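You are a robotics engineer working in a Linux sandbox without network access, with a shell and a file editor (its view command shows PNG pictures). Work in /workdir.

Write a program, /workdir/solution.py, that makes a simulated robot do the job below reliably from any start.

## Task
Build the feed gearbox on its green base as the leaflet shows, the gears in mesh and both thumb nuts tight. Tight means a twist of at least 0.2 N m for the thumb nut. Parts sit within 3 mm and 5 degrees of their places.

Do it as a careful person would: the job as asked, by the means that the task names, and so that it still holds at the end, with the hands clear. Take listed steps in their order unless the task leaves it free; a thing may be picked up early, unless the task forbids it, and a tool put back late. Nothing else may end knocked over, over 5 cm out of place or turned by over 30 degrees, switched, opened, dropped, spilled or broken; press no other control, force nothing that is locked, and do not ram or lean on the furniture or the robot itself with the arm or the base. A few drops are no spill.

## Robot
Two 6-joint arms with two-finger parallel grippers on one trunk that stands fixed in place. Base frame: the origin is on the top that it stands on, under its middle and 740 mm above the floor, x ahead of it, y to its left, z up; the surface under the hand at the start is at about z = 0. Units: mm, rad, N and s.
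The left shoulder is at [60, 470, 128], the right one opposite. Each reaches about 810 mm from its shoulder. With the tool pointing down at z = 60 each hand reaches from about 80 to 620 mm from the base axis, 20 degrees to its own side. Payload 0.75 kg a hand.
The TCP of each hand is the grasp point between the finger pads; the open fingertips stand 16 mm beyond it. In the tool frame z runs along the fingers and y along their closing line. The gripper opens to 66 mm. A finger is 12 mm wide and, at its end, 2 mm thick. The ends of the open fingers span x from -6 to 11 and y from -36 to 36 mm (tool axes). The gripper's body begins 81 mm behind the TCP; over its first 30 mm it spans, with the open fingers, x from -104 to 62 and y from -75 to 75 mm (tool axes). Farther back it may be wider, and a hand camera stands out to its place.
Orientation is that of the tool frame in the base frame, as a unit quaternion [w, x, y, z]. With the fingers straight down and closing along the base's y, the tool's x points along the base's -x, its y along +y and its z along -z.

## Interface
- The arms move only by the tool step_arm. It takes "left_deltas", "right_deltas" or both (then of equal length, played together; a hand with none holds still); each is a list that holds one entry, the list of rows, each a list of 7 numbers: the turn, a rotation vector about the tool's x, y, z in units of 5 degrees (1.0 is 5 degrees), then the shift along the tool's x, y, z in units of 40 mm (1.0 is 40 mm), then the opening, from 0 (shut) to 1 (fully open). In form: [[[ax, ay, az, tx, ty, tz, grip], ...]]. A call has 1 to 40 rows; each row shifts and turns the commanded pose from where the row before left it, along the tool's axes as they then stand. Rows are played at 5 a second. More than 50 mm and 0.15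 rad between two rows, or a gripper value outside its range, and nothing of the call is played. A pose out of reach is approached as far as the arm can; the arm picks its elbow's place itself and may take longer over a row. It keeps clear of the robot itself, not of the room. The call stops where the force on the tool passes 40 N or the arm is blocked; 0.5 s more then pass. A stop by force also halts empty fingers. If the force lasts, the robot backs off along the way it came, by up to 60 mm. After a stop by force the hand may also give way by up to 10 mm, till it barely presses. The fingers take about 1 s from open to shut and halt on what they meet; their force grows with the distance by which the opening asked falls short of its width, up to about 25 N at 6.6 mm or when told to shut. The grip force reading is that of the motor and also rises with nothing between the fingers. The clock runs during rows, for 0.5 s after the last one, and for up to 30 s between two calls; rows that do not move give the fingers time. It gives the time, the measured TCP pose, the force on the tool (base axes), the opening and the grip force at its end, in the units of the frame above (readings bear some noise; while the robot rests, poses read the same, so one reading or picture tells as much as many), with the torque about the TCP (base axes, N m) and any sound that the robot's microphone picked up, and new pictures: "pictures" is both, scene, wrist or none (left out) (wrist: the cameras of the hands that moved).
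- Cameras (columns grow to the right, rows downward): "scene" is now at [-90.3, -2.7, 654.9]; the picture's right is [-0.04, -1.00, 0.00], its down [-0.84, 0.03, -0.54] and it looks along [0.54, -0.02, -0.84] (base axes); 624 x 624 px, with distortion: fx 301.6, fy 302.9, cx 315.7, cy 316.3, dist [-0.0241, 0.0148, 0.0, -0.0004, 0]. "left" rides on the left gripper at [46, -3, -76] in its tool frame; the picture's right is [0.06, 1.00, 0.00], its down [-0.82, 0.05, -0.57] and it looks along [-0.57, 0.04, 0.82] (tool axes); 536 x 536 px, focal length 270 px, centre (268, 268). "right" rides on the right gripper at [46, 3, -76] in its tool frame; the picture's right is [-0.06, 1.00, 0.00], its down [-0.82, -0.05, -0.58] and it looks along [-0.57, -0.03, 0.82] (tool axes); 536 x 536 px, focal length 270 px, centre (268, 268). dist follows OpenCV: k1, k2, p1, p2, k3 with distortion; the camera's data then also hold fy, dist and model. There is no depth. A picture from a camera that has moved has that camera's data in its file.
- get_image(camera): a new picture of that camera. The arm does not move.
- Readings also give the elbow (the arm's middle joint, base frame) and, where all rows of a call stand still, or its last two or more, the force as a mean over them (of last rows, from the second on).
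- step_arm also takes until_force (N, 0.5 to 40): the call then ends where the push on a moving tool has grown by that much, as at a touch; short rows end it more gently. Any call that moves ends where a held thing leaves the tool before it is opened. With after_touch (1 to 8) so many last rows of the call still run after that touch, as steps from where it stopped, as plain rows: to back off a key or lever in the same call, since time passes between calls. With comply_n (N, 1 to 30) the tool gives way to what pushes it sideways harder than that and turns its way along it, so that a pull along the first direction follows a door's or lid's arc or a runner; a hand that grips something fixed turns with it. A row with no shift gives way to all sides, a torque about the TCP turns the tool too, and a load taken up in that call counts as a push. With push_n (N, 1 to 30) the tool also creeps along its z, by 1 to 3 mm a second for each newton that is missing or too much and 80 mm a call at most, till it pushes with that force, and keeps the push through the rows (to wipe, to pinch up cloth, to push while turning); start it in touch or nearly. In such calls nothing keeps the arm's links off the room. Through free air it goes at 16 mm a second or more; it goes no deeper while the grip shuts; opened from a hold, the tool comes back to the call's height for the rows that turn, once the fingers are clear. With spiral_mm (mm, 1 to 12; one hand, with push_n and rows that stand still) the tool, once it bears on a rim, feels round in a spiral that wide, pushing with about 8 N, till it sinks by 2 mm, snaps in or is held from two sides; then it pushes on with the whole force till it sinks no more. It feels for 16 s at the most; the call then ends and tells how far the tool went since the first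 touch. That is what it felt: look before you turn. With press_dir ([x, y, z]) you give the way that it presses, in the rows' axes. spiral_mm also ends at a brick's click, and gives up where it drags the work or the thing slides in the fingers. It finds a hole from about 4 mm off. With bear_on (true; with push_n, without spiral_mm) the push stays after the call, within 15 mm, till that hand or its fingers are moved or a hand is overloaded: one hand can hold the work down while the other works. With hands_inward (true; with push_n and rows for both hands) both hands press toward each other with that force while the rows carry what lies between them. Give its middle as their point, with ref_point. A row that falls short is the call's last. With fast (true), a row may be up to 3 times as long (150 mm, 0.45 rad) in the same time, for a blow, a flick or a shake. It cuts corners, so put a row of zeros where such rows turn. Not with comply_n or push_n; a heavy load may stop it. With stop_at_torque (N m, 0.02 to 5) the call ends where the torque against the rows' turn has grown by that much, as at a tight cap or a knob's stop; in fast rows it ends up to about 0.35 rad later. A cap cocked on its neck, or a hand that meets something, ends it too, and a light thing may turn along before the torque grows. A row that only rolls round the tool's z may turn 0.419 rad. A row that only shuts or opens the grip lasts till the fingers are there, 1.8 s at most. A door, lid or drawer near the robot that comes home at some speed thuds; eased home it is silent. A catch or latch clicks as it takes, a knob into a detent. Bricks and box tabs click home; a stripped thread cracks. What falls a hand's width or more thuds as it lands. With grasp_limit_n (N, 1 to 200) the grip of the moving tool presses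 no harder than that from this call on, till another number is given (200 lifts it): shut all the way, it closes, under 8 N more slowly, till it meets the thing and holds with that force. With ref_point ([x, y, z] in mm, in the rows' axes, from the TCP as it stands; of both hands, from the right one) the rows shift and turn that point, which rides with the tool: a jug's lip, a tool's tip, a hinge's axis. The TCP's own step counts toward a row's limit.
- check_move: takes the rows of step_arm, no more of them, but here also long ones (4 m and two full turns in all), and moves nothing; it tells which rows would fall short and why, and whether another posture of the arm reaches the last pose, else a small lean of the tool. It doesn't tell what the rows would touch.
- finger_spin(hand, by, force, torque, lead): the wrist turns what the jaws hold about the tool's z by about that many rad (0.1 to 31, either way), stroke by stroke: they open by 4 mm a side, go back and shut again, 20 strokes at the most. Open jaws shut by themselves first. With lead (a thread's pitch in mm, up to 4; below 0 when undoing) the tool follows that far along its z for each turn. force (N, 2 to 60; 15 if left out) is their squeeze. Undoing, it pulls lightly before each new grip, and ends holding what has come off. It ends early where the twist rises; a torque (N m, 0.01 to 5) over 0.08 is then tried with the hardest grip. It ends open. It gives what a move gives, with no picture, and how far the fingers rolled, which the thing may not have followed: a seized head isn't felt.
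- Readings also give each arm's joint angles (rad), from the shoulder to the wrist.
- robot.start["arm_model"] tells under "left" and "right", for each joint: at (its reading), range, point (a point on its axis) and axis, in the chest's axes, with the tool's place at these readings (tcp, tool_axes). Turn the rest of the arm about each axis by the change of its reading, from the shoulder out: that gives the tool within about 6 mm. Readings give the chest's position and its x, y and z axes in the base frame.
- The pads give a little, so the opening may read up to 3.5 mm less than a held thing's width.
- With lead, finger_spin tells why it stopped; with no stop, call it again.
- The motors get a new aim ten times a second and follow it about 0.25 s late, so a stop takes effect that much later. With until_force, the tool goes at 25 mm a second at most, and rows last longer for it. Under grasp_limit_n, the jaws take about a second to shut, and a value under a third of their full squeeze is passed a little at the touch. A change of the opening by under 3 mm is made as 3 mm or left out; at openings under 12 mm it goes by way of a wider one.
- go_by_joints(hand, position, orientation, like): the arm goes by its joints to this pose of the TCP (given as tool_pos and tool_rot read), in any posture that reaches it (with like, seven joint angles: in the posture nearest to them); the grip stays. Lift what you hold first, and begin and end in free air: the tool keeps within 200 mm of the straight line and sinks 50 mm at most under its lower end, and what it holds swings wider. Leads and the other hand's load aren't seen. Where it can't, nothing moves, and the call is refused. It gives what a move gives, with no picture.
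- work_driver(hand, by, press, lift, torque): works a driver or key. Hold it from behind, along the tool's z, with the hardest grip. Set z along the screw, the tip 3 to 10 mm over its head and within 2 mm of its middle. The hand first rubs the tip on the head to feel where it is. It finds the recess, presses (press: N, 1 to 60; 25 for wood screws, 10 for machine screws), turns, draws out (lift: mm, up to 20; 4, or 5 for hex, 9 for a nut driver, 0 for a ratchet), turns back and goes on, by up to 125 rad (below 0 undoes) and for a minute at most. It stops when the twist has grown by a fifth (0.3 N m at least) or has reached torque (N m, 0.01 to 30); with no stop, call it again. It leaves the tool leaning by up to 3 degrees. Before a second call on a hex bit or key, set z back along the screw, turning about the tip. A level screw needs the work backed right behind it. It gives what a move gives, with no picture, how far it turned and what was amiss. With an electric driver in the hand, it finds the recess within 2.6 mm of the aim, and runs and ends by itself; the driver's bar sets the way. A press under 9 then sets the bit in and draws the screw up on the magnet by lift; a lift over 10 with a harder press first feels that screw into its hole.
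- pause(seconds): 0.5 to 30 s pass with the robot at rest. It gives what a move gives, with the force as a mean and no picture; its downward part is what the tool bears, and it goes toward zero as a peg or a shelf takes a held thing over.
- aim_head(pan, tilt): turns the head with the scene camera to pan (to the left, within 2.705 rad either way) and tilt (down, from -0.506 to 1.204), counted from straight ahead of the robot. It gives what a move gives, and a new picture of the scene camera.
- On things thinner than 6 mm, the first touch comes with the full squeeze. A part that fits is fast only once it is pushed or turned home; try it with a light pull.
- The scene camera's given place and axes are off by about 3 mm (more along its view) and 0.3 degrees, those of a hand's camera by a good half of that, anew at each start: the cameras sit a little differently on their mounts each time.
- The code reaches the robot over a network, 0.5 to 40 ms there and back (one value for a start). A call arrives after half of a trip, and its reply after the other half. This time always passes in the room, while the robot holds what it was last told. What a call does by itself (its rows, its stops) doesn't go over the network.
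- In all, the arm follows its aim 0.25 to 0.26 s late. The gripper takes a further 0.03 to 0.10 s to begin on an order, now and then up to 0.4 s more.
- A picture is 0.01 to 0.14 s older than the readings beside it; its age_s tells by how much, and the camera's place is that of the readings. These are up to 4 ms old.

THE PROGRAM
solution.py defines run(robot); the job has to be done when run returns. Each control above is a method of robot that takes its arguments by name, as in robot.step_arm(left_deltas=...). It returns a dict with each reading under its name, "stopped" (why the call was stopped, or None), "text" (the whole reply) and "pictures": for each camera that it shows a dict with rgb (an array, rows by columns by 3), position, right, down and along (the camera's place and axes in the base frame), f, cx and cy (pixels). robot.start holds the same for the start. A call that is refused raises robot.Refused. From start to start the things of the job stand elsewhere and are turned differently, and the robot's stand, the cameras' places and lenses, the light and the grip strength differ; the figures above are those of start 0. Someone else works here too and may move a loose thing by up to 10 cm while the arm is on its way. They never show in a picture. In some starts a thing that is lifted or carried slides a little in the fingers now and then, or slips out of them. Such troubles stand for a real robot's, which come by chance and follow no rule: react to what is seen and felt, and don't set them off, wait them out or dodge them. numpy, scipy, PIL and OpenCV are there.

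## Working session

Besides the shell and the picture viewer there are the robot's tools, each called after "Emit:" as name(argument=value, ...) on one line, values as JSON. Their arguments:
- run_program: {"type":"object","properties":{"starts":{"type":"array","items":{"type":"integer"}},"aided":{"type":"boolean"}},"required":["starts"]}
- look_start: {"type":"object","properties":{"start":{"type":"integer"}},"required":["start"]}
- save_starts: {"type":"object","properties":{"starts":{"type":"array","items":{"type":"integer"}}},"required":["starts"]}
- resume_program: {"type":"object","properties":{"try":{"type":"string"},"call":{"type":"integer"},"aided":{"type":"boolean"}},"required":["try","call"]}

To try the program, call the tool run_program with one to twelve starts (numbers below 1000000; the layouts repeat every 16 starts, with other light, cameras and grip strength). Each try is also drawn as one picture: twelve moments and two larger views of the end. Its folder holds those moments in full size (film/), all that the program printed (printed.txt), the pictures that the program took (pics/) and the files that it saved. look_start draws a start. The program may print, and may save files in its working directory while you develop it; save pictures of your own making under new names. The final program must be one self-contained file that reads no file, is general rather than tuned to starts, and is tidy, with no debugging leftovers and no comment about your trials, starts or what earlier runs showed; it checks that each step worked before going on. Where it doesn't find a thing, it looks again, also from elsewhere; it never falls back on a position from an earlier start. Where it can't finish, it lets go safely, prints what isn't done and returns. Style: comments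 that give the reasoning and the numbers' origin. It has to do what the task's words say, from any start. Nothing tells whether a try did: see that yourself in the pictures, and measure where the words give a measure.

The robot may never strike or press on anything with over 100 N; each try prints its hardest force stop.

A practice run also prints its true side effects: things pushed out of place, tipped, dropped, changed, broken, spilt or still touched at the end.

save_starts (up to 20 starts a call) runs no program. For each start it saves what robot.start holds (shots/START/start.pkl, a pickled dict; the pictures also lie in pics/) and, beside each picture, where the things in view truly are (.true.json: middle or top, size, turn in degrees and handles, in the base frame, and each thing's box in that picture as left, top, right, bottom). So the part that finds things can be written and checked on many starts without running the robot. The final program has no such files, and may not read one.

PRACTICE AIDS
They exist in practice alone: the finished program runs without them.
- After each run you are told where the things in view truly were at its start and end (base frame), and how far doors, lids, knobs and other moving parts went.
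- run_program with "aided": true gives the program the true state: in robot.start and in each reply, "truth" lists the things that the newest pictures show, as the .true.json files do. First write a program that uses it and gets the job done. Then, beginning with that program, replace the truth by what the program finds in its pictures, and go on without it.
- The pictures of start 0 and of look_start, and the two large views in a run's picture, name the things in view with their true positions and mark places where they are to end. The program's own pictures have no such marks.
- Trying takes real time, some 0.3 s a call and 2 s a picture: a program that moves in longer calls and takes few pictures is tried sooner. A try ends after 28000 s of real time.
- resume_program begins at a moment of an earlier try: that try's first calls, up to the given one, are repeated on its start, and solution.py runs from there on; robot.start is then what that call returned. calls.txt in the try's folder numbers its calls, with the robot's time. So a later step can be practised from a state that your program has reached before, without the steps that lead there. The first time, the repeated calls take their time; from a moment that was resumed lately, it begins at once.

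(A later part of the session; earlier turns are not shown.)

```bash
cd /workdir; wc -l src/*.py; cat solution.py; cat src/p1_geometry.py src/p2_vision.py
```

```text
   239 src/p1_geometry.py
   183 src/p2_vision.py
    70 src/p3_parts.py
   317 src/p4_arm.py
    96 src/p5_room.py
   129 src/p6_survey.py
   196 src/p7_bench.py
   102 src/p8_grips.py
   256 src/p9_handling.py
   395 src/pa_build.py
  1983 total
for f in('lib','aid','tr'): exec(open(f'/workdir/dev/{f}.py').read())
def run(robot):
    robot=Spy(robot);b=Builder(robot)
    try: b.build()
    except Exception:
        import traceback;trace('EXC',None,(),traceback.format_exc()[-700:])
import contextlib
import itertools

import cv2
import numpy as np
from scipy import ndimage
from scipy.optimize import least_squares
from scipy.spatial.transform import Rotation

# ======================================================================================
# Poses: 4 x 4 matrices in mm. A small change is six numbers: shift, then rotation vector.
# ======================================================================================

DEG = np.pi / 180
UP = np.array([0.0, 0.0, 1.0])


def turn(vector):
    return cv2.Rodrigues(np.asarray(vector, float))[0]


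def turn_vector(matrix):
    return Rotation.from_matrix(matrix).as_rotvec()


def pose(position=(0, 0, 0), axes=None):
    result = np.eye(4)
    result[:3, 3] = position
    if axes is not None:
        result[:3, :3] = axes
    return result


def upright(position, yaw=0.0):
    return pose(position, turn([0, 0, yaw]))


def inverse(frame):
    return pose(-frame[:3, :3].T @ frame[:3, 3], frame[:3, :3].T)


def carry(frame, points):
    return np.asarray(points, float) @ frame[:3, :3].T + frame[:3, 3]


def shifted(frame, shift):
    return pose(frame[:3, 3] + shift, frame[:3, :3])


def spun(frame, yaws):
    """The frame, turned about its own z by each of these angles."""
    return np.array([frame @ upright([0, 0, 0], yaw) for yaw in yaws])


def changed(frame, change, pivot=None):
    """The frame after a small change, which turns it about the pivot (its origin if none)."""
    pivot = frame[:3, 3] if pivot is None else pivot
    spin = turn(change[3:])
    return pose(pivot + spin @ (frame[:3, 3] - pivot) + change[:3], spin @ frame[:3, :3])


def change_between(start, end, pivot=None):
    pivot = start[:3, 3] if pivot is None else pivot
    spin = end[:3, :3] @ start[:3, :3].T
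    return np.r_[end[:3, 3] - pivot - spin @ (start[:3, 3] - pivot), turn_vector(spin)]


def square_axes(matrix):
    """The rotation nearest to a matrix whose entries were rounded."""
    left, _, right = np.linalg.svd(np.asarray(matrix, float))
    return left @ right


def unit(vector):
    return vector / np.maximum(np.linalg.norm(vector, axis=-1, keepdims=True), 1e-9)


def swing(start, end):
    """The shortest rotation that takes one direction to another."""
    axis = np.cross(unit(start), unit(end))
    return turn(unit(axis) * np.arctan2(np.linalg.norm(axis), unit(start) @ unit(end)))


def yaw_of(frame):
    return np.arctan2(frame[1, 0], frame[0, 0])


def lean_of(frame):
    return np.arccos(np.clip(frame[2, 2], -1, 1))


def wrap(angle, period=2 * np.pi):
    return (angle + period / 2) % period - period / 2


def heading(angle):
    return np.array([np.cos(angle), np.sin(angle), 0.0])


def hand_axes(yaw, tilt=0.0):
    """Fingers down, the hand camera looking along the yaw, the fingertips tilted that way."""
    return turn([0, 0, yaw]) @ turn([0, -tilt, 0]) @ np.diag([-1.0, 1.0, -1.0])


def spread(shift, angle, axes=None):
    """Covariance of a small change from its standard deviations (mm, degrees) along axes."""
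    sigma = np.r_[np.broadcast_to(shift, 3), np.broadcast_to(angle, 3) * DEG]
    both = np.kron(np.eye(2), np.eye(3) if axes is None else axes)
    return both @ np.diag(sigma ** 2) @ both.T


# ======================================================================================
# Shapes: the edges that a camera sees of a thing, and the solids that hide or obstruct.
# Each stands on z = 0 of its own frame. Sizes were measured in hand-camera pictures.
# ======================================================================================

class Shape:
    def __init__(self, teeth=0):
        self.points = np.zeros((0, 3))
        self.tangents = np.zeros((0, 3))
        self.barrels = []   # x, y, radius, bottom, top: their outline depends on the view
        self.rounds = []    # x, y, core radius, outer radius, bottom, top
        self.boxes = []     # x, y, half length in x, in y, bottom, top
        self.teeth = teeth

    def edge(self, points, tangents):
        self.points = np.vstack([self.points, points])
        self.tangents = np.vstack([self.tangents, unit(np.asarray(tangents, float))])
        return self

    def line(self, start, end, step=4.0):
        start, end = np.array(start, float), np.array(end, float)
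        count = max(1, round(np.linalg.norm(end - start) / step))
        along = (np.arange(count)[:, None] + 0.5) / count
        return self.edge(start + along * (end - start), np.tile(end - start, (count, 1)))

    def ring(self, radius, z, x=0.0, y=0.0, first=0.0, sweep=2 * np.pi, step=1.6):
        count = max(2, round(radius * sweep / step))
        angle = first + (np.arange(count) + 0.5) * sweep / count
        cos, sin = np.cos(angle), np.sin(angle)
        return self.edge(np.c_[x + radius * cos, y + radius * sin, np.full(count, z)],
                         np.c_[-sin, cos, np.zeros(count)])

    def barrel(self, radius, bottom, top, x=0.0, y=0.0):
        self.barrels.append((x, y, radius, bottom, top))
        self.rounds.append((x, y, radius, radius, bottom, top))
        return self

    def cylinder(self, radius, bottom, top, x=0.0, y=0.0):
        return self.barrel(radius, bottom, top, x, y).ring(radius, top, x, y).ring(radius, bottom, x, y)

    def bore(self, radius, top):
        return self.ring(radius, top, step=1.0).ring(radius, 0, step=1.0)

    def outline(self, half_x, half_y, corner, z, step=4.0):
        """A rectangle with round corners."""
        x, y = half_x - corner, half_y - corner
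        for k, (side_x, side_y) in enumerate([(1, 1), (-1, 1), (-1, -1), (1, -1)]):
            self.ring(corner, z, side_x * x, side_y * y, k * np.pi / 2, np.pi / 2, 3.0)
        for side in (-1, 1):
            self.line([side * half_x, -y, z], [side * half_x, y, z], step)
            self.line([-x, side * half_y, z], [x, side * half_y, z], step)
        return self

    def box(self, half_x, half_y, bottom, top, x=0.0, y=0.0):
        self.boxes.append((x, y, half_x, half_y, bottom, top))
        return self

    def wheel(self, teeth, bottom, top, first=0.0):
        """A spur wheel of module 2, so that its pitch radius in mm equals its number of teeth."""
        flank = np.array([[teeth - 2.3, 1.35, top], [teeth - 0.3, 1.5, top], [teeth + 1.9, 0.5, top]])
        for k in range(teeth):
            angle = first + 2 * np.pi * k / teeth
            for side in (1, -1):
                corners = flank * [1, side, 1] @ turn([0, 0, angle]).T
                self.edge((corners[1:] + corners[:-1]) / 2, corners[1:] - corners[:-1])
            self.ring(teeth - 2.6, top, first=angle + 0.7 * np.pi / teeth, sweep=0.6 * np.pi / teeth)
        self.rounds.append((0, 0, teeth - 2.5, teeth + 2, bottom, top))
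        return self

    def edges(self, eye):
        """Points and tangents of all edges, for a camera at this place in the shape's frame."""
        points, tangents = [self.points], [self.tangents]
        for x, y, radius, bottom, top in self.barrels:
            distance = np.hypot(eye[0] - x, eye[1] - y)
            if distance < 1.3 * radius:
                continue
            count = max(2, round((top - bottom) * distance / np.linalg.norm(eye - [x, y, top]) / 1.6))
            heights = bottom + (top - bottom) * (np.arange(count)[:, None] + 0.5) / count
            for side in (-1, 1):
                angle = np.arctan2(eye[1] - y, eye[0] - x) + side * np.arccos(radius / distance)
                points.append([x, y, 0] + radius * heading(angle) + heights * UP)
                tangents.append(np.tile(UP, (count, 1)))
        return np.vstack(points), np.vstack(tangents)

    def hides(self, points, eye, margin):
        """Which points the solids hide from the eye. The margin widens them; a shape that is
        tested against its own edges gets a negative one, and then teeth do not count."""
        ray = eye - points
        ray[np.abs(ray) < 1e-6] = 1e-6
        hidden = np.zeros(len(points), bool)

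        def span(axis, low, high):
            ends = (np.array([[low], [high]]) - points[:, axis]) / ray[:, axis]
            return np.maximum(ends.min(0), 0), np.minimum(ends.max(0), 1)

        for x, y, core, outer, bottom, top in self.rounds:
            enter, leave = span(2, bottom + 0.3, top - 0.3)
            offset, flat = points[:, :2] - [x, y], ray[:, :2]
            nearest = np.clip(-(offset * flat).sum(1) / (flat ** 2).sum(1), enter, leave)
            miss = np.linalg.norm(offset + nearest[:, None] * flat, axis=1)
            hidden |= (enter < leave) & (miss < (core if margin < 0 else outer) + margin)
        for x, y, half_x, half_y, bottom, top in self.boxes:
            spans = np.array([span(0, x - half_x - margin, x + half_x + margin),
                              span(1, y - half_y - margin, y + half_y + margin),
                              span(2, bottom + 0.3, top - 0.3)])
            hidden |= spans[:, 0].max(0) < spans[:, 1].min(0)
        return hidden

    def corners(self):
        """Points round the top and bottom of every solid."""
        rims = [[x, y, z] + outer * heading(angle) for x, y, _, outer, *levels in self.rounds
                for z in levels for angle in np.arange(12) * np.pi / 6]
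        sides = [[x + along * half_x, y + side * half_y, z] for x, y, half_x, half_y, *levels in self.boxes
                 for z in levels for side in (-1, 0, 1) for along in np.linspace(-1, 1, 15)]
        return np.array(rims + sides)

    def distance(self, points):
        """Distance from each point to the nearest solid, negative inside."""
        nearest = np.full(len(points), np.inf)
        for solid, is_round in [(s, True) for s in self.rounds] + [(s, False) for s in self.boxes]:
            x, y, first, second, bottom, top = solid
            offset = points[:, :2] - [x, y]
            sideways = (np.linalg.norm(offset, axis=1, keepdims=True) - second if is_round
                        else np.abs(offset) - [first, second])
            beyond = np.c_[sideways, np.abs(points[:, 2] - (bottom + top) / 2) - (top - bottom) / 2]
            nearest = np.minimum(nearest, np.linalg.norm(np.maximum(beyond, 0), axis=1)
                                 + np.minimum(beyond.max(1), 0))
        return nearest

# ======================================================================================
# Pictures: a shape is found by sliding its projected edges over the picture, and then
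# measured by moving its pose until those edges lie on the picture's.
# ======================================================================================

class View:
    """A picture with the pose of its camera."""

    def __init__(self, picture, camera=None):
        self.picture = picture
        self.rgb = np.asarray(picture["rgb"])[..., :3].astype(np.float32)
        self.size = np.array(self.rgb.shape[1::-1])
        self.focal = np.array([picture["f"], picture.get("fy") or picture["f"]])
        self.centre = np.array([picture["cx"], picture["cy"]]) - 0.5
        self.dist = picture.get("dist")
        self.camera = camera if camera is not None else pose(
            picture["position"], square_axes(np.transpose([picture[k] for k in ("right", "down", "along")])))
        self.blind = np.zeros(self.rgb.shape[:2], bool)
        # The root evens out the contrast of dark and bright parts; the scale undoes exposure.
        level = np.sqrt(self.rgb * (150 / max(np.percentile(self.rgb.max(2), 80), 30)) + 8)
        red, green, blue = cv2.split(cv2.GaussianBlur(level, (0, 0), 0.8))
        self.layers = cv2.merge([(red + green + blue) / 3, 1.5 * (red - green), green - blue])
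        across, down = (cv2.Sobel(self.layers, cv2.CV_32F, k, 1 - k, scale=1 / 8) for k in (1, 0))
        xx, yy, xy = (across ** 2).sum(2), (down ** 2).sum(2), (across * down).sum(2)
        # Gradients under `faint` are grain and wood figure. Above it only their direction
        # counts, stored as cosine and sine of twice the angle, as the sign is not known.
        self.faint = 0.08 + 1.5 * np.sqrt(np.percentile(xx + yy, 40))
        self.directions = cv2.merge([xx - yy, 2 * xy]) / (xx + yy + self.faint ** 2)[..., None]

    def project(self, points):
        local = carry(inverse(self.camera), points)
        flat = local[..., :2] / np.maximum(local[..., 2:], 1.0)
        if self.dist is not None:
            k1, k2, p1, p2, k3 = self.dist
            x, y = flat[..., 0], flat[..., 1]
            r2 = np.minimum(x * x + y * y, 4.0)
            radial = 1 + r2 * (k1 + r2 * (k2 + r2 * k3))
            flat = np.stack([x * radial + 2 * p1 * x * y + p2 * (r2 + 2 * x * x),
                             y * radial + 2 * p2 * x * y + p1 * (r2 + 2 * y * y)], -1)
        return flat * self.focal + self.centre

    def on_level(self, pixels, z):
        """Where the rays of these pixels meet the level z."""
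        flat = (np.asarray(pixels, float) - self.centre) / self.focal
        if self.dist is not None:
            flat = cv2.undistortPoints(flat.reshape(-1, 1, 2), np.eye(3),
                                       np.array(self.dist, float)).reshape(flat.shape)
        rays = np.concatenate([flat, np.ones_like(flat[..., :1])], -1) @ self.camera[:3, :3].T
        return self.camera[:3, 3] + rays * (z - self.camera[2, 3]) / np.minimum(rays[..., 2:], -1e-3)

    def shows(self, pixels):
        inside = ((pixels > 4) & (pixels < self.size - 5)).all(-1)
        index = np.clip(np.round(pixels), 0, self.size - 1).astype(int)
        return inside & ~self.blind[index[..., 1], index[..., 0]]

    def sample(self, image, pixels):
        grid = np.asarray(pixels, np.float32).reshape(len(pixels), -1, 2)
        values = cv2.remap(image, grid, None, cv2.INTER_LINEAR, borderMode=cv2.BORDER_REPLICATE)
        return values.reshape(np.shape(pixels)[:-1] + image.shape[2:])

    def visible_edges(self, shape, frame, others=(), masked=True):
        """The shape's edges in sight, in its own frame. `others` are (shape, pose) pairs."""
        eye = self.camera[:3, 3]
        points, tangents = shape.edges(carry(inverse(frame), eye))
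        keep = ~shape.hides(points, carry(inverse(frame), eye), -0.4)
        world = carry(frame, points)
        for other, place in others:
            keep &= ~other.hides(carry(inverse(place), world), carry(inverse(place), eye), 1.0)
        if masked:
            keep &= self.shows(self.project(world))
        return points[keep], tangents[keep]

    def normals(self, frame, points, tangents):
        pixels = self.project(carry(frame, points))
        along = unit(self.project(carry(frame, points + 0.1 * tangents)) - pixels)
        return pixels, np.c_[along[:, 1], -along[:, 0]]

    def agreement(self, frame, points, tangents):
        """How well these edges are borne out: 1 where all are sharp, about 0 on clutter."""
        if len(points) < 8:
            return 0.0
        pixels, normals = self.normals(frame, points, tangents)
        return float((self.sample(self.directions, pixels) * doubled(normals)).sum(1).mean())

    def slide(self, shape, frame, reach, others=()):
        """The best level shift of the pose within `reach` mm, as (agreement, pose)."""
        points, tangents = self.visible_edges(shape, frame, others, masked=False)
        if len(points) < 8:
            return 0.0, frame
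        anchor = carry(frame, points.mean(0))
        span = int(np.clip(reach * self.focal[0] / np.linalg.norm(anchor - self.camera[:3, 3]), 1, 70))
        pixels, normals = self.normals(frame, points, tangents)
        field, seen = self.padded_field()
        total, count = np.zeros((2, 2 * span + 1, 2 * span + 1), np.float32)
        inside = ((pixels > -span) & (pixels < self.size + span - 1)).all(1)
        corners = np.round(pixels[inside]).astype(int) + 140 - span
        for (x, y), (cos, sin) in zip(corners, doubled(normals[inside]).astype(np.float32)):
            window = np.s_[y:y + 2 * span + 1, x:x + 2 * span + 1]
            total += cos * field[0][window] + sin * field[1][window]
            count += seen[window]
        # A thing that is mostly out of sight must not win on a few lucky edges.
        total /= np.maximum(count, 0.5 * len(points))
        y, x = np.unravel_index(total.argmax(), total.shape)
        found = self.on_level(self.project(anchor) + [x - span, y - span], anchor[2])
        return float(total[y, x]), shifted(frame, found - anchor)

    def padded_field(self):
        if not hasattr(self, "field"):
            soft = cv2.GaussianBlur(self.directions, (0, 0), 0.8) * ~self.blind[..., None]
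            self.field = ([np.pad(soft[..., k], 140) for k in (0, 1)],
                          np.pad((~self.blind).astype(np.float32), 140))
        return self.field

    def nearest_edges(self, pixels, normals, reach):
        """Offset along each normal to the most likely edge, and how clear that edge is."""
        steps = np.arange(-np.ceil(reach) - 1.5, np.ceil(reach) + 1.6, 0.5)
        values = self.sample(self.layers, pixels[:, None] + steps[:, None] * normals[:, None])
        slope = np.linalg.norm(values[:, 4:] - values[:, :-4], axis=2) / 2
        steps = steps[3:-3]
        before, peak, after = slope[:, :-2], slope[:, 1:-1], slope[:, 2:]
        clear = peak / (peak + 1.5 * self.faint) * ((peak >= before) & (peak > after))
        best = (clear * np.exp(-0.7 * (steps / reach) ** 2)).argmax(1)
        before, peak, after, clear = (a[np.arange(len(best)), best] for a in (before, peak, after, clear))
        fraction = 0.25 * (before - after) / np.minimum(before - 2 * peak + after, -1e-6)
        offsets = steps[best] + np.clip(fraction, -0.25, 0.25)
        aligned = (self.sample(self.directions, pixels + offsets[:, None] * normals) * doubled(normals)).sum(1)
        return offsets, (clear > 0) * np.clip(aligned, 0, 1)

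    def fit(self, shape, start, doubt, others=(), expected=None, pivot=None, reaches=(4, 3, 2, 1.5, 1.5)):
        """Refines a pose. `doubt` is the covariance of the expected pose, about the pivot."""
        expected = start if expected is None else expected
        pivot = expected[:3, 3] if pivot is None else pivot
        stiffness = np.linalg.inv(doubt)
        frame, weight = start, np.zeros((6, 6))
        for reach in reaches:
            points, tangents = self.visible_edges(shape, frame, others)
            if len(points) < 8:
                return Sighting(frame, 0.0, 0, weight)
            pixels, normals = self.normals(frame, points, tangents)
            offsets, trust = self.nearest_edges(pixels, normals, reach)
            world = carry(frame, points)
            slopes = np.stack([((self.project(world + 0.01 * axis) - pixels) * normals).sum(1) / 0.01
                               for axis in np.eye(3)], 1)
            slopes = np.c_[slopes, np.cross(world - pivot, slopes)]
            away, change = change_between(expected, frame, pivot), np.zeros(6)
            for _ in range(3):
                # Neighbouring samples share their errors, so each counts as good to 0.7 px only.
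                weights = trust / (1 + ((offsets - slopes @ change) / (0.3 * reach)) ** 2) / 0.7 ** 2
                weight = slopes.T @ (weights[:, None] * slopes)
                change = np.linalg.solve(weight + stiffness, slopes.T @ (weights * offsets) - stiffness @ away)
            frame = changed(frame, change, pivot)
        return Sighting(frame, self.agreement(frame, points, tangents), len(points), weight)

    def locate(self, shape, candidates, doubt, reach, others=(), reaches=(4, 3, 2, 1.5, 1.5)):
        """Searches within `reach` mm of each of these poses, and measures the best finds."""
        slid = sorted(((*self.slide(shape, frame, reach, others), frame) for frame in candidates), key=lambda s: -s[0])
        return clearest(self.fit(shape, start, doubt, others, frame, start[:3, 3], reaches) for _, start, frame in slid[:3])


class Sighting:
    """A measured pose, the agreement of its edges, their number and their information matrix."""

    def __init__(self, frame, score, count, weight):
        self.pose, self.score, self.count, self.weight = frame, score, count, weight


def clearest(sightings):
    return max(sightings, key=lambda sighting: sighting.score)


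def best_after_margins(tries):
    """The clearest of (margin, sighting) pairs, when each has paid its margin."""
    return max(tries, key=lambda option: option[1].score - option[0])[1]


def evidence(sighting, rivals):
    """Where one shape is a part of another, both fit: the one that explains more edges wins."""
    return (sighting.score - 0.7 * clearest(rivals).score) * sighting.count


def doubled(normals):
    return np.c_[normals[:, 0] ** 2 - normals[:, 1] ** 2, 2 * normals[:, 0] * normals[:, 1]]
```

```bash
cd /workdir; cat src/p3_parts.py src/p4_arm.py
```

```text
# The holes for the shafts lie one centre distance apart, which is the sum of the pitch radii
# (26 + 14 mm) and 0.3 mm of backlash; the posts stand farther out on the same line.
HOLE_PITCH, POST_PITCH = 40.3, 92.0
BASE_TOP, POST_TOP, STUD_TOP = 22.0, 49.4, 69.0
BORE = 6.3
REST_TOP, RACK_TOP, BOARD_TOP = 20.0, 20.0, 10.0
# The rack holds the shafts in one row, 16 mm deep, and the bushes stand in another.
SLOTS = [(kind, (x, y, z)) for kind, y, z in [("shaft", 32, 4), ("bush", -32, RACK_TOP)] for x in (-56, 0, 56)]
LABEL = np.array([[x, -39.0, BASE_TOP] for x in (-20, 0, 20)])


def base_shape():
    shape = Shape().outline(109.7, 44.75, 10.3, BASE_TOP).box(110, 45, 0, BASE_TOP)
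    for x in (-HOLE_PITCH, 0, HOLE_PITCH):
        shape.ring(BORE, BASE_TOP, x, step=1.2)
    for x in (-POST_PITCH, POST_PITCH):
        shape.cylinder(8.9, BASE_TOP, POST_TOP, x).barrel(3.8, POST_TOP, STUD_TOP - 1, x).ring(2.8, STUD_TOP, x)
    for y in (-43.2, -35.1):
        shape.line([-34.3, y, BASE_TOP], [34.3, y, BASE_TOP])
    return shape


def plate_shape():
    shape = Shape().outline(107, 17.7, 6.6, 10).box(107, 18, 0, 10)
    for x, radius in [(-POST_PITCH, 4.3), (-HOLE_PITCH, 9), (0, 9), (HOLE_PITCH, 9), (POST_PITCH, 4.3)]:
        shape.ring(radius, 10, x, step=1.2)
    return shape


def leaflet_shape():
    """A card 420 mm wide and 265 mm high that leans back from its front edge on the x axis."""
    shape = Shape().line([-210, 0, 1], [210, 0, 1], 8)
    for x in (-210, 210):
        shape.line([x, 0, 1], [x, 100, 197], 8)
    for bottom in range(0, 265, 25):
        front = 0.51 * (bottom + 25)
        shape.box(210, (195 - front) / 2, bottom, min(bottom + 25, 270), y=(195 + front) / 2)
    return shape


SHAPES = {
    "base": base_shape(),
    "plate": plate_shape(),
    "shaft": Shape().barrel(6, 0, 66.8).ring(4.8, 68, step=0.8).ring(6, 66.8, step=1.0).ring(6, 1.8, step=1.0),
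    "double gear": Shape(26).wheel(26, 0, 12, np.pi / 26).wheel(14, 14, 26).bore(BORE, 26),
    "pinion": Shape(14).wheel(14, 0, 12).barrel(10, 12, 26).ring(10, 26).bore(BORE, 26),
    "output gear": Shape(26).wheel(26, 0, 12, np.pi / 26).bore(BORE, 12),
    "collar": Shape().cylinder(9.6, 0, 14).bore(BORE, 14),
    "bush": Shape().cylinder(11.55, 10, 20).cylinder(8.5, 0, 10).bore(BORE, 20),
    "nut": Shape().cylinder(13.35, 5.5, 17).cylinder(8, 0, 5.5).bore(4.25, 17),
    "rack": Shape().outline(85, 60, 4, 20).box(85, 60, 0, 20),
    "board": Shape().outline(105, 75, 4, 10).box(105, 75, 0, 10),
    "rest": Shape().box(80, 28, 0, 20),
    "leaflet": leaflet_shape(),
    "pole": Shape().barrel(58, 0, 45).barrel(45, 45, 130, -5).barrel(40, 130, 260, -35).barrel(40, 260, 400, -65),
    "foot": Shape().barrel(108, 0, 20).barrel(70, 20, 170).box(90, 70, 0, 70, x=-110),
}

# The angles from upright at which a part that has fallen can come to rest, by its outline and
# its centre of mass. Shaft and collar are the same either way up; the flat parts stay flat.
TUMBLES = {"shaft": [90], "collar": [90], "bush": [73, 90, 180], "nut": [46, 90, 180], "pinion": [90, 113]}


def resting(kind, place, lean=0.0, bearing=0.0):
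    """The pose of a part that rests with its middle over a place, its top leaning toward the bearing."""
    axes = turn(bearing * UP) @ turn([0, lean, 0])
    corners = SHAPES[kind].corners()
    middle = axes @ (corners[:, 2].max() / 2 * UP)
    return pose(place - [middle[0], middle[1], (corners @ axes[2]).min()], axes)


# ======================================================================================
# The hand, in the tool frame. A finger's points give y from the face of its pad outward;
# they were measured in the hand camera's pictures, the body is that of the data sheet.
# ======================================================================================

FULL_GAP = 66.0
TIP = np.array([2.5, 0.0, 16.0])    # the middle between the fingertips
FINGER_EDGES = np.array([[(5.5, -0.06, 16), (-1, -0.06, 16)], [(-2.71, 0.26, 12.6), (-21.73, 5.58, -39.4)],
                         [(9.09, 2.54, 12.6), (16.19, 20.14, -24.4)]])
FINGER_OUTLINE = np.array([(7.5, 2, 16), (7.5, 0, 16), (-2, 0, 16), (-22, 5.6, -40), (-30, 7.5, -62),
                           (-30, 90, -62), (30, 60, -50), (16.2, 20.1, -24.4)])


def both_fingers(points, gap):
    return [(points + [0, gap / 2, 0]) * [1, side, 1] for side in (1, -1)]


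def finger_shape(gap):
    shape = Shape()
    for start, end in np.vstack(both_fingers(FINGER_EDGES, gap)):
        shape.line(start, end, 1.5)
    return shape


def hand_points(gap):
    """Points on the fingers, the body with its camera and the wrist, and the room each needs:
    little at the fingertips, which are set with care, and more where the points lie wide apart."""
    finger = [(x, y, 16 - h) for h in (0, 5, 11, 18, 27, 38, 52, 66, 82)
              for x in np.linspace(-3 - 0.36 * h, 8 + 0.3 * h, 3 + h // 30) for y in (0.09 * h, 2 + 0.48 * h)]
    body = [(x, y, z) for x in np.linspace(-104, 62, 9) for y in np.linspace(-75, 75, 7) for z in (-81, -111)
            if z == -81 or abs(y) == 75 or x in (-104, 62)]
    camera = [(x, y, -68) for x in (40, 66) for y in (-20, 0, 20)]
    wrist = [(55 * np.cos(a), 55 * np.sin(a), z) for a in np.arange(8) * np.pi / 4 for z in (-150, -190, -235)]
    points = np.vstack(both_fingers(np.array(finger), gap) + [body, camera, wrist])
    return points, np.interp(points[:, 2], [-68, -50, 16], [8, 3, 1])


# ======================================================================================
# An arm: where it truly is for what it reads, and how to bring it to a true pose.
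# ======================================================================================

JOINTS = [0, 1, 3, 4, 5, 6]         # the readings list a seventh joint that never moves


class Arm:
    # Errors that are calibrated, with their expected sizes: the joints' zeros (rad), their
    # bending under gravity (rad per N m), the foot's place and the camera's mount (mm, rad).
    ZEROS, BENDS, FOOT, MOUNT = np.s_[:6], np.s_[6:12], np.s_[12:15], np.s_[15:]
    SIZES = np.r_[[2.5 * DEG] * 6, [0.003] * 6, 5, 5, 1.5, [2.0] * 3, [0.2 * DEG] * 3]

    def __init__(self, robot, side):
        self.robot, self.side = robot, side
        model, chest = robot.start["arm_model"][side], np.array(robot.start["chest position"])
        self.zero = np.array(model["at"])[JOINTS]
        self.limits = np.array(model["range"])[JOINTS].T
        self.origins = np.array(model["point"])[JOINTS] + chest
        self.axes = unit(np.array(model["axis"])[JOINTS])
        self.rest = pose(model["tcp"] + chest, square_axes(np.transpose(model["tool_axes"])))
        self.shoulder = self.origins[1]
        # What a radian of turn about the tool's z does to the joints: the arms are mirror images.
        self.roll = np.r_[np.zeros(5), np.sign(self.axes[5] @ self.rest[:3, 2])]
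        self.mount = pose([46, -3 if side == "left" else 3, -76],
                          (inverse(self.rest) @ View(robot.start["pictures"][side]).camera)[:3, :3])
        self.usual, self.sizes = np.zeros(len(self.SIZES)), self.SIZES.copy()
        self.errors = self.usual.copy()
        self.sightings = []
        self.opening = FULL_GAP
        self.slack = self.lead = self.aim = np.zeros(6)
        # The thing in the fingers, and its pose in the tool frame: as last seen, and as it was taken.
        self.part = self.hold = self.first_hold = None
        self.lost = None    # a part that has slipped out and is not looked for yet, and where it did
        self.note(robot.start)
        self.guess_command()

    # ---------------------------------------------------------------- kinematics

    def chain(self, angles):
        """Tool poses, and the joints' origins and axes, for one set of angles or many."""
        turns = np.asarray(angles) - self.zero
        frame = np.broadcast_to(np.eye(4), turns.shape[:-1] + (4, 4))
        origins, axes = [], []
        for k, (origin, axis) in enumerate(zip(self.origins, self.axes)):
            origins.append(frame[..., :3, :3] @ origin + frame[..., :3, 3])
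            axes.append(frame[..., :3, :3] @ axis)
            twist = np.zeros((4, 4))
            twist[:3, :3], twist[:3, 3] = np.cross(np.eye(3), axis), np.cross(origin, axis)
            angle = turns[..., k, None, None]
            frame = frame @ (np.eye(4) + np.sin(angle) * twist + (1 - np.cos(angle)) * (twist @ twist))
        return frame @ self.rest, np.stack(origins, -2), np.stack(axes, -2)

    def jacobian(self, angles):
        tool, origins, axes = self.chain(angles)
        return tool, np.concatenate([np.cross(axes, tool[..., None, :3, 3] - origins), axes], -1).swapaxes(-1, -2)

    def solve(self, targets, guess=None):
        """Joint angles for tool poses, elbow up, and whether they get there."""
        if guess is None:
            # Waist toward the target, a middle reach, and the roll that gives the target's yaw.
            waist = self.bearing(targets[..., :3, 3]) - self.bearing(self.rest[:3, 3])
            yaw = np.arctan2(-targets[..., 0, 1], targets[..., 1, 1])
            guess = np.tile([0, 0.4, 1.2, 0, 1.4, 0], waist.shape + (1,))
            guess[..., 0] = self.zero[0] + waist * self.axes[0, 2]
            guess[..., 5] = wrap(self.zero[5] + (yaw - waist) * self.axes[5, 2])
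        angles = np.array(np.broadcast_to(guess, targets.shape[:-2] + (6,)))
        scale = np.array([1, 1, 1, 200, 200, 200])
        for _ in range(20):
            tool, slopes = self.jacobian(angles)
            spin = np.cross(tool[..., :3, :3], targets[..., :3, :3], axis=-2).sum(-1) / 2
            miss = np.concatenate([targets[..., :3, 3] - tool[..., :3, 3], spin], -1) * scale
            if np.abs(miss).max() < 0.005:
                break
            slopes = (slopes * scale[:, None]).swapaxes(-1, -2)
            step = np.linalg.solve(slopes @ slopes.swapaxes(-1, -2) + 25 * np.eye(6), slopes @ miss[..., None])[..., 0]
            angles += step / np.maximum(np.abs(step).max(-1, keepdims=True) / 0.4, 1)
        return angles, np.abs(miss).max(-1) < 0.5

    def bearing(self, points):
        return np.arctan2(points[..., 1] - self.shoulder[1], points[..., 0] - self.shoulder[0])

    def loads(self, angles):
        """Gravity's torque on each joint (N m), from rough masses at elbow, wrist and hand."""
        tool, origins, axes = self.chain(angles)
        hand = tool[..., :3, 3] - 100 * tool[..., :3, 2]
        torque = np.zeros(np.shape(angles))
        for place, newtons, joints in [(origins[..., 2, :], 8, 2), (origins[..., 4, :], 7, 4), (hand, 8, 6)]:
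            torque[..., :joints] -= newtons / 1000 * np.cross(axes, place[..., None, :] - origins)[..., :joints, 2]
        return torque

    # ---------------------------------------------------------------- calibration

    def true_tool(self, angles, errors=None):
        errors = self.errors if errors is None else errors
        tool = self.chain(angles + errors[self.ZEROS] + errors[self.BENDS] * self.loads(angles))[0]
        tool[..., :3, 3] += errors[self.FOOT]
        return tool

    def true_mount(self, errors=None):
        return changed(self.mount, (self.errors if errors is None else errors)[self.MOUNT])

    def angles_for(self, targets, guess=None):
        """What the joints have to read for the tool to be truly at these poses."""
        targets = np.array(targets)
        targets[..., :3, 3] -= self.errors[self.FOOT]
        angles, reached = self.solve(targets, guess)
        return angles - self.errors[self.ZEROS] - self.errors[self.BENDS] * self.loads(angles), reached

    @property
    def tool(self):
        return self.true_tool(self.angles)

    def learn(self, view, sighting, frame, doubt):
        """Refits the errors, with a new sighting of a thing whose pose is known within `doubt`."""
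        lever = np.eye(6)
        lever[:3, 3:] = np.cross(np.eye(3), view.camera[:3, 3] - sighting.pose[:3, 3])
        # Play in the gears leaves about 0.4 mm and 0.1 degrees that no calibration explains.
        covariance = np.linalg.inv(sighting.weight + 1e-3 * np.eye(6)) + doubt + lever @ spread(0.4, 0.1) @ lever.T
        self.sightings.append((self.angles, inverse(view.camera) @ sighting.pose, frame,
                               np.linalg.inv(np.linalg.cholesky(covariance))))
        self.refit()

    def refit(self):
        angles, seen, known, whiten = (np.array(column) for column in zip(*self.sightings))

        def misfit(scaled):
            errors = self.usual + scaled * self.sizes
            found = self.true_tool(angles, errors) @ self.true_mount(errors) @ seen
            miss = np.c_[found[:, :3, 3] - known[:, :3, 3],
                         turn_vector(found[:, :3, :3] @ known[:, :3, :3].swapaxes(1, 2))]
            return np.r_[scaled, (whiten @ miss[..., None]).ravel()]

        start = (self.errors - self.usual) / self.sizes
        self.errors = self.usual + self.sizes * least_squares(misfit, start, loss="soft_l1", f_scale=3).x

    def set_mount(self, change):
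        self.usual[self.MOUNT], self.sizes[self.MOUNT] = change, np.r_[[0.4] * 3, [0.15 * DEG] * 3]
        self.refit()

    def check_mount(self, view):
        """Where this picture of the open fingers puts the camera in the tool frame."""
        fingers = View(view.picture, self.mount)
        found = fingers.fit(finger_shape(self.gap), np.eye(4), spread(2.0, 0.17), pivot=self.mount[:3, 3],
                            reaches=(8, 6, 4, 3, 2, 1.5))
        return change_between(self.mount, inverse(found.pose) @ self.mount), found.score

    # ---------------------------------------------------------------- moving

    def note(self, reply):
        self.reply = reply
        w, x, y, z = reply[self.side + "_tool_rot"]
        read = pose(reply[self.side + "_tool_pos"], Rotation.from_quat([x, y, z, w]).as_matrix())
        # The pose is read more finely than the joints, so the angles are worked back from it.
        self.angles = self.solve(read, np.array(reply[self.side + "_joint angles"])[JOINTS])[0]
        self.gap = reply[self.side + "_finger_gap"]
        return reply

    def guess_command(self):
        """After a stop or a push the commanded pose is not told: it lies above the reading by
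        the sag of the soft joints, which is 2 mrad for each N m of gravity."""
        self.command = self.chain(self.angles - 0.002 * self.loads(self.angles) + self.slack)[0]

    def play(self, commands, **options):
        """Sends commanded poses as rows, 40 to a call, until they are done or stopped."""
        for first in range(0, len(commands), 40):
            rows = []
            for command in commands[first:first + 40]:
                step = inverse(self.command) @ command
                rows.append([*(turn_vector(step[:3, :3]) / (5 * DEG)).tolist(), *(step[:3, 3] / 40).tolist(),
                             float(self.opening / FULL_GAP)])
                self.command = command
            last = first + 40 >= len(commands)
            call = options if last else {k: v for k, v in options.items() if k != "pictures"}
            reply = self.note(self.robot.step_arm(**{self.side + "_deltas": [rows]}, **call))
            if reply["stopped"] or "push_n" in options:
                self.guess_command()
            if self.part and self.gap < GRIPS[self.part.kind][0] - 6:
                self.lost, self.part = (self.part, self.tool[:3, 3]), None
                raise Trouble("it slipped out of the fingers")
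            if reply["stopped"]:
                if options.keys() & {"until_force", "stop_at_torque", "push_n"}:
                    break
                raise Trouble(f"the {self.side} arm was {reply['stopped']}")
        return reply

    def grip(self, opening, **options):
        self.opening = min(opening, FULL_GAP)
        return self.play([self.command], **options)

    def dead_band(self, angles):
        """How far each joint's command has to lead it to overcome its friction (rad)."""
        reach = np.hypot(*(self.chain(angles)[0][:2, 3] - self.shoulder[:2]))
        return np.array([4.5, 1.5 + 0.019 * reach, 7.5, 2, 2, 4]) / 1000

    def settle(self):
        """Takes the present readings as the aim, and what the command leads them by as the sag."""
        self.aim = self.angles
        self.lead = self.solve(self.command, self.angles)[0] - self.angles - self.slack

    def follow(self, path, rest=1, touching=False, **options):
        """Moves the joints through these readings. The command keeps its lead against gravity,
        and crosses a joint's dead band where that joint turns back. A hand that is touching
        something goes on from its last aim, so that its push does not build up from call to call."""
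        if not touching:
            self.settle()
        commands = []
        for angles in path:
            band = self.dead_band(angles)
            self.slack = np.clip(self.slack + 15 * (angles - self.aim), -band, band)
            commands.append(self.chain(angles + self.lead + self.slack)[0])
            self.aim = angles
        return self.play(self.in_steps(commands) + commands[-1:] * rest, **options)

    def in_steps(self, commands):
        """Divides what is too long for a row (50 mm, 0.15 rad)."""
        result = [self.command]
        for command in commands:
            start, change = result[-1], change_between(result[-1], command)
            count = int(max(np.linalg.norm(change[:3]) / 48, np.linalg.norm(change[3:]) / 0.145)) + 1
            result += [changed(start, change * (k + 1) / count) for k in range(count)]
        return result[1:]

    def line(self, target, step=25.0, start=None):
        """Readings along a straight line to a true pose, `step` mm a row."""
        start = self.angles if start is None else start
        first = self.true_tool(start)
        change = change_between(first, target)
        count = int(max(np.linalg.norm(change[:3]), 300 * np.linalg.norm(change[3:])) / step) + 1
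        return self.angles_for([changed(first, change * (k + 1) / count) for k in range(count)], start)[0]

    def lift(self, height, **options):
        """Straight up, or where the arm would have to stretch for that, drawing in as it rises."""
        inward = unit((self.shoulder - self.tool[:3, 3]) * [1, 1, 0])
        for share in (0, 0.3, 0.7):
            target = shifted(self.tool, height * (UP + share * inward))
            if self.angles_for(target, self.angles)[1]:
                return self.follow(self.line(target, 8), **options)

    def miss(self, target, point=TIP):
        """The change that would bring the tool to a true pose, at this point of the tool."""
        return change_between(self.tool, target, carry(self.tool, point))

    def come_down(self, target, heights, point=TIP, within=1.0, **options):
        """Lowers the tool onto a true pose by way of these heights. The joints keep turning the
        same way, so that each step takes out what friction left over from the one before."""
        for height in heights:
            self.follow(self.line(shifted(target, height * UP), 8), **options)
        for _ in range(4):
            miss = self.miss(target, point)
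            if np.hypot(*miss[:2]) < within and abs(miss[2]) < 1.5 * within:
                break
            # Each move lands with a fresh scatter of its own, so a full correction would overshoot.
            self.follow(self.line(changed(self.tool, 0.75 * miss, carry(self.tool, point)), 8), **options)

    def arc(self, start, end):
        """Readings for a sweep by the joints, with the height changing evenly."""
        first, last = self.true_tool(start), self.true_tool(end)
        count = int(max(np.linalg.norm(last[:3, 3] - first[:3, 3]) / 36, np.abs(end - start).max() / 0.125)) + 1
        share = np.arange(1, count + 1) / count
        angles = start + share[:, None] * (end - start)
        tools = self.true_tool(angles)
        tools[:, 2, 3] = first[2, 3] + share * (last[2, 3] - first[2, 3])
        level, reached = self.angles_for(tools, angles)
        return np.where(reached[:, None], level, angles)

    def look(self):
        """The hand camera's picture, taken with the last move if there is one."""
        picture = (self.reply.get("pictures") or {}).get(self.side)
        if picture is None or self.reply is self.robot.start:
            picture = self.robot.get_image(camera=self.side)["pictures"][self.side]
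        view = View(picture, self.true_mount())
        blind = np.zeros(view.blind.shape, np.uint8)
        cv2.fillPoly(blind, [view.project(outline).astype(np.int32)
                             for outline in both_fingers(FINGER_OUTLINE, self.gap)], 1)
        view.blind = cv2.dilate(blind, np.ones((7, 7), np.uint8)) > 0
        view.camera = self.tool @ view.camera
        return view
```

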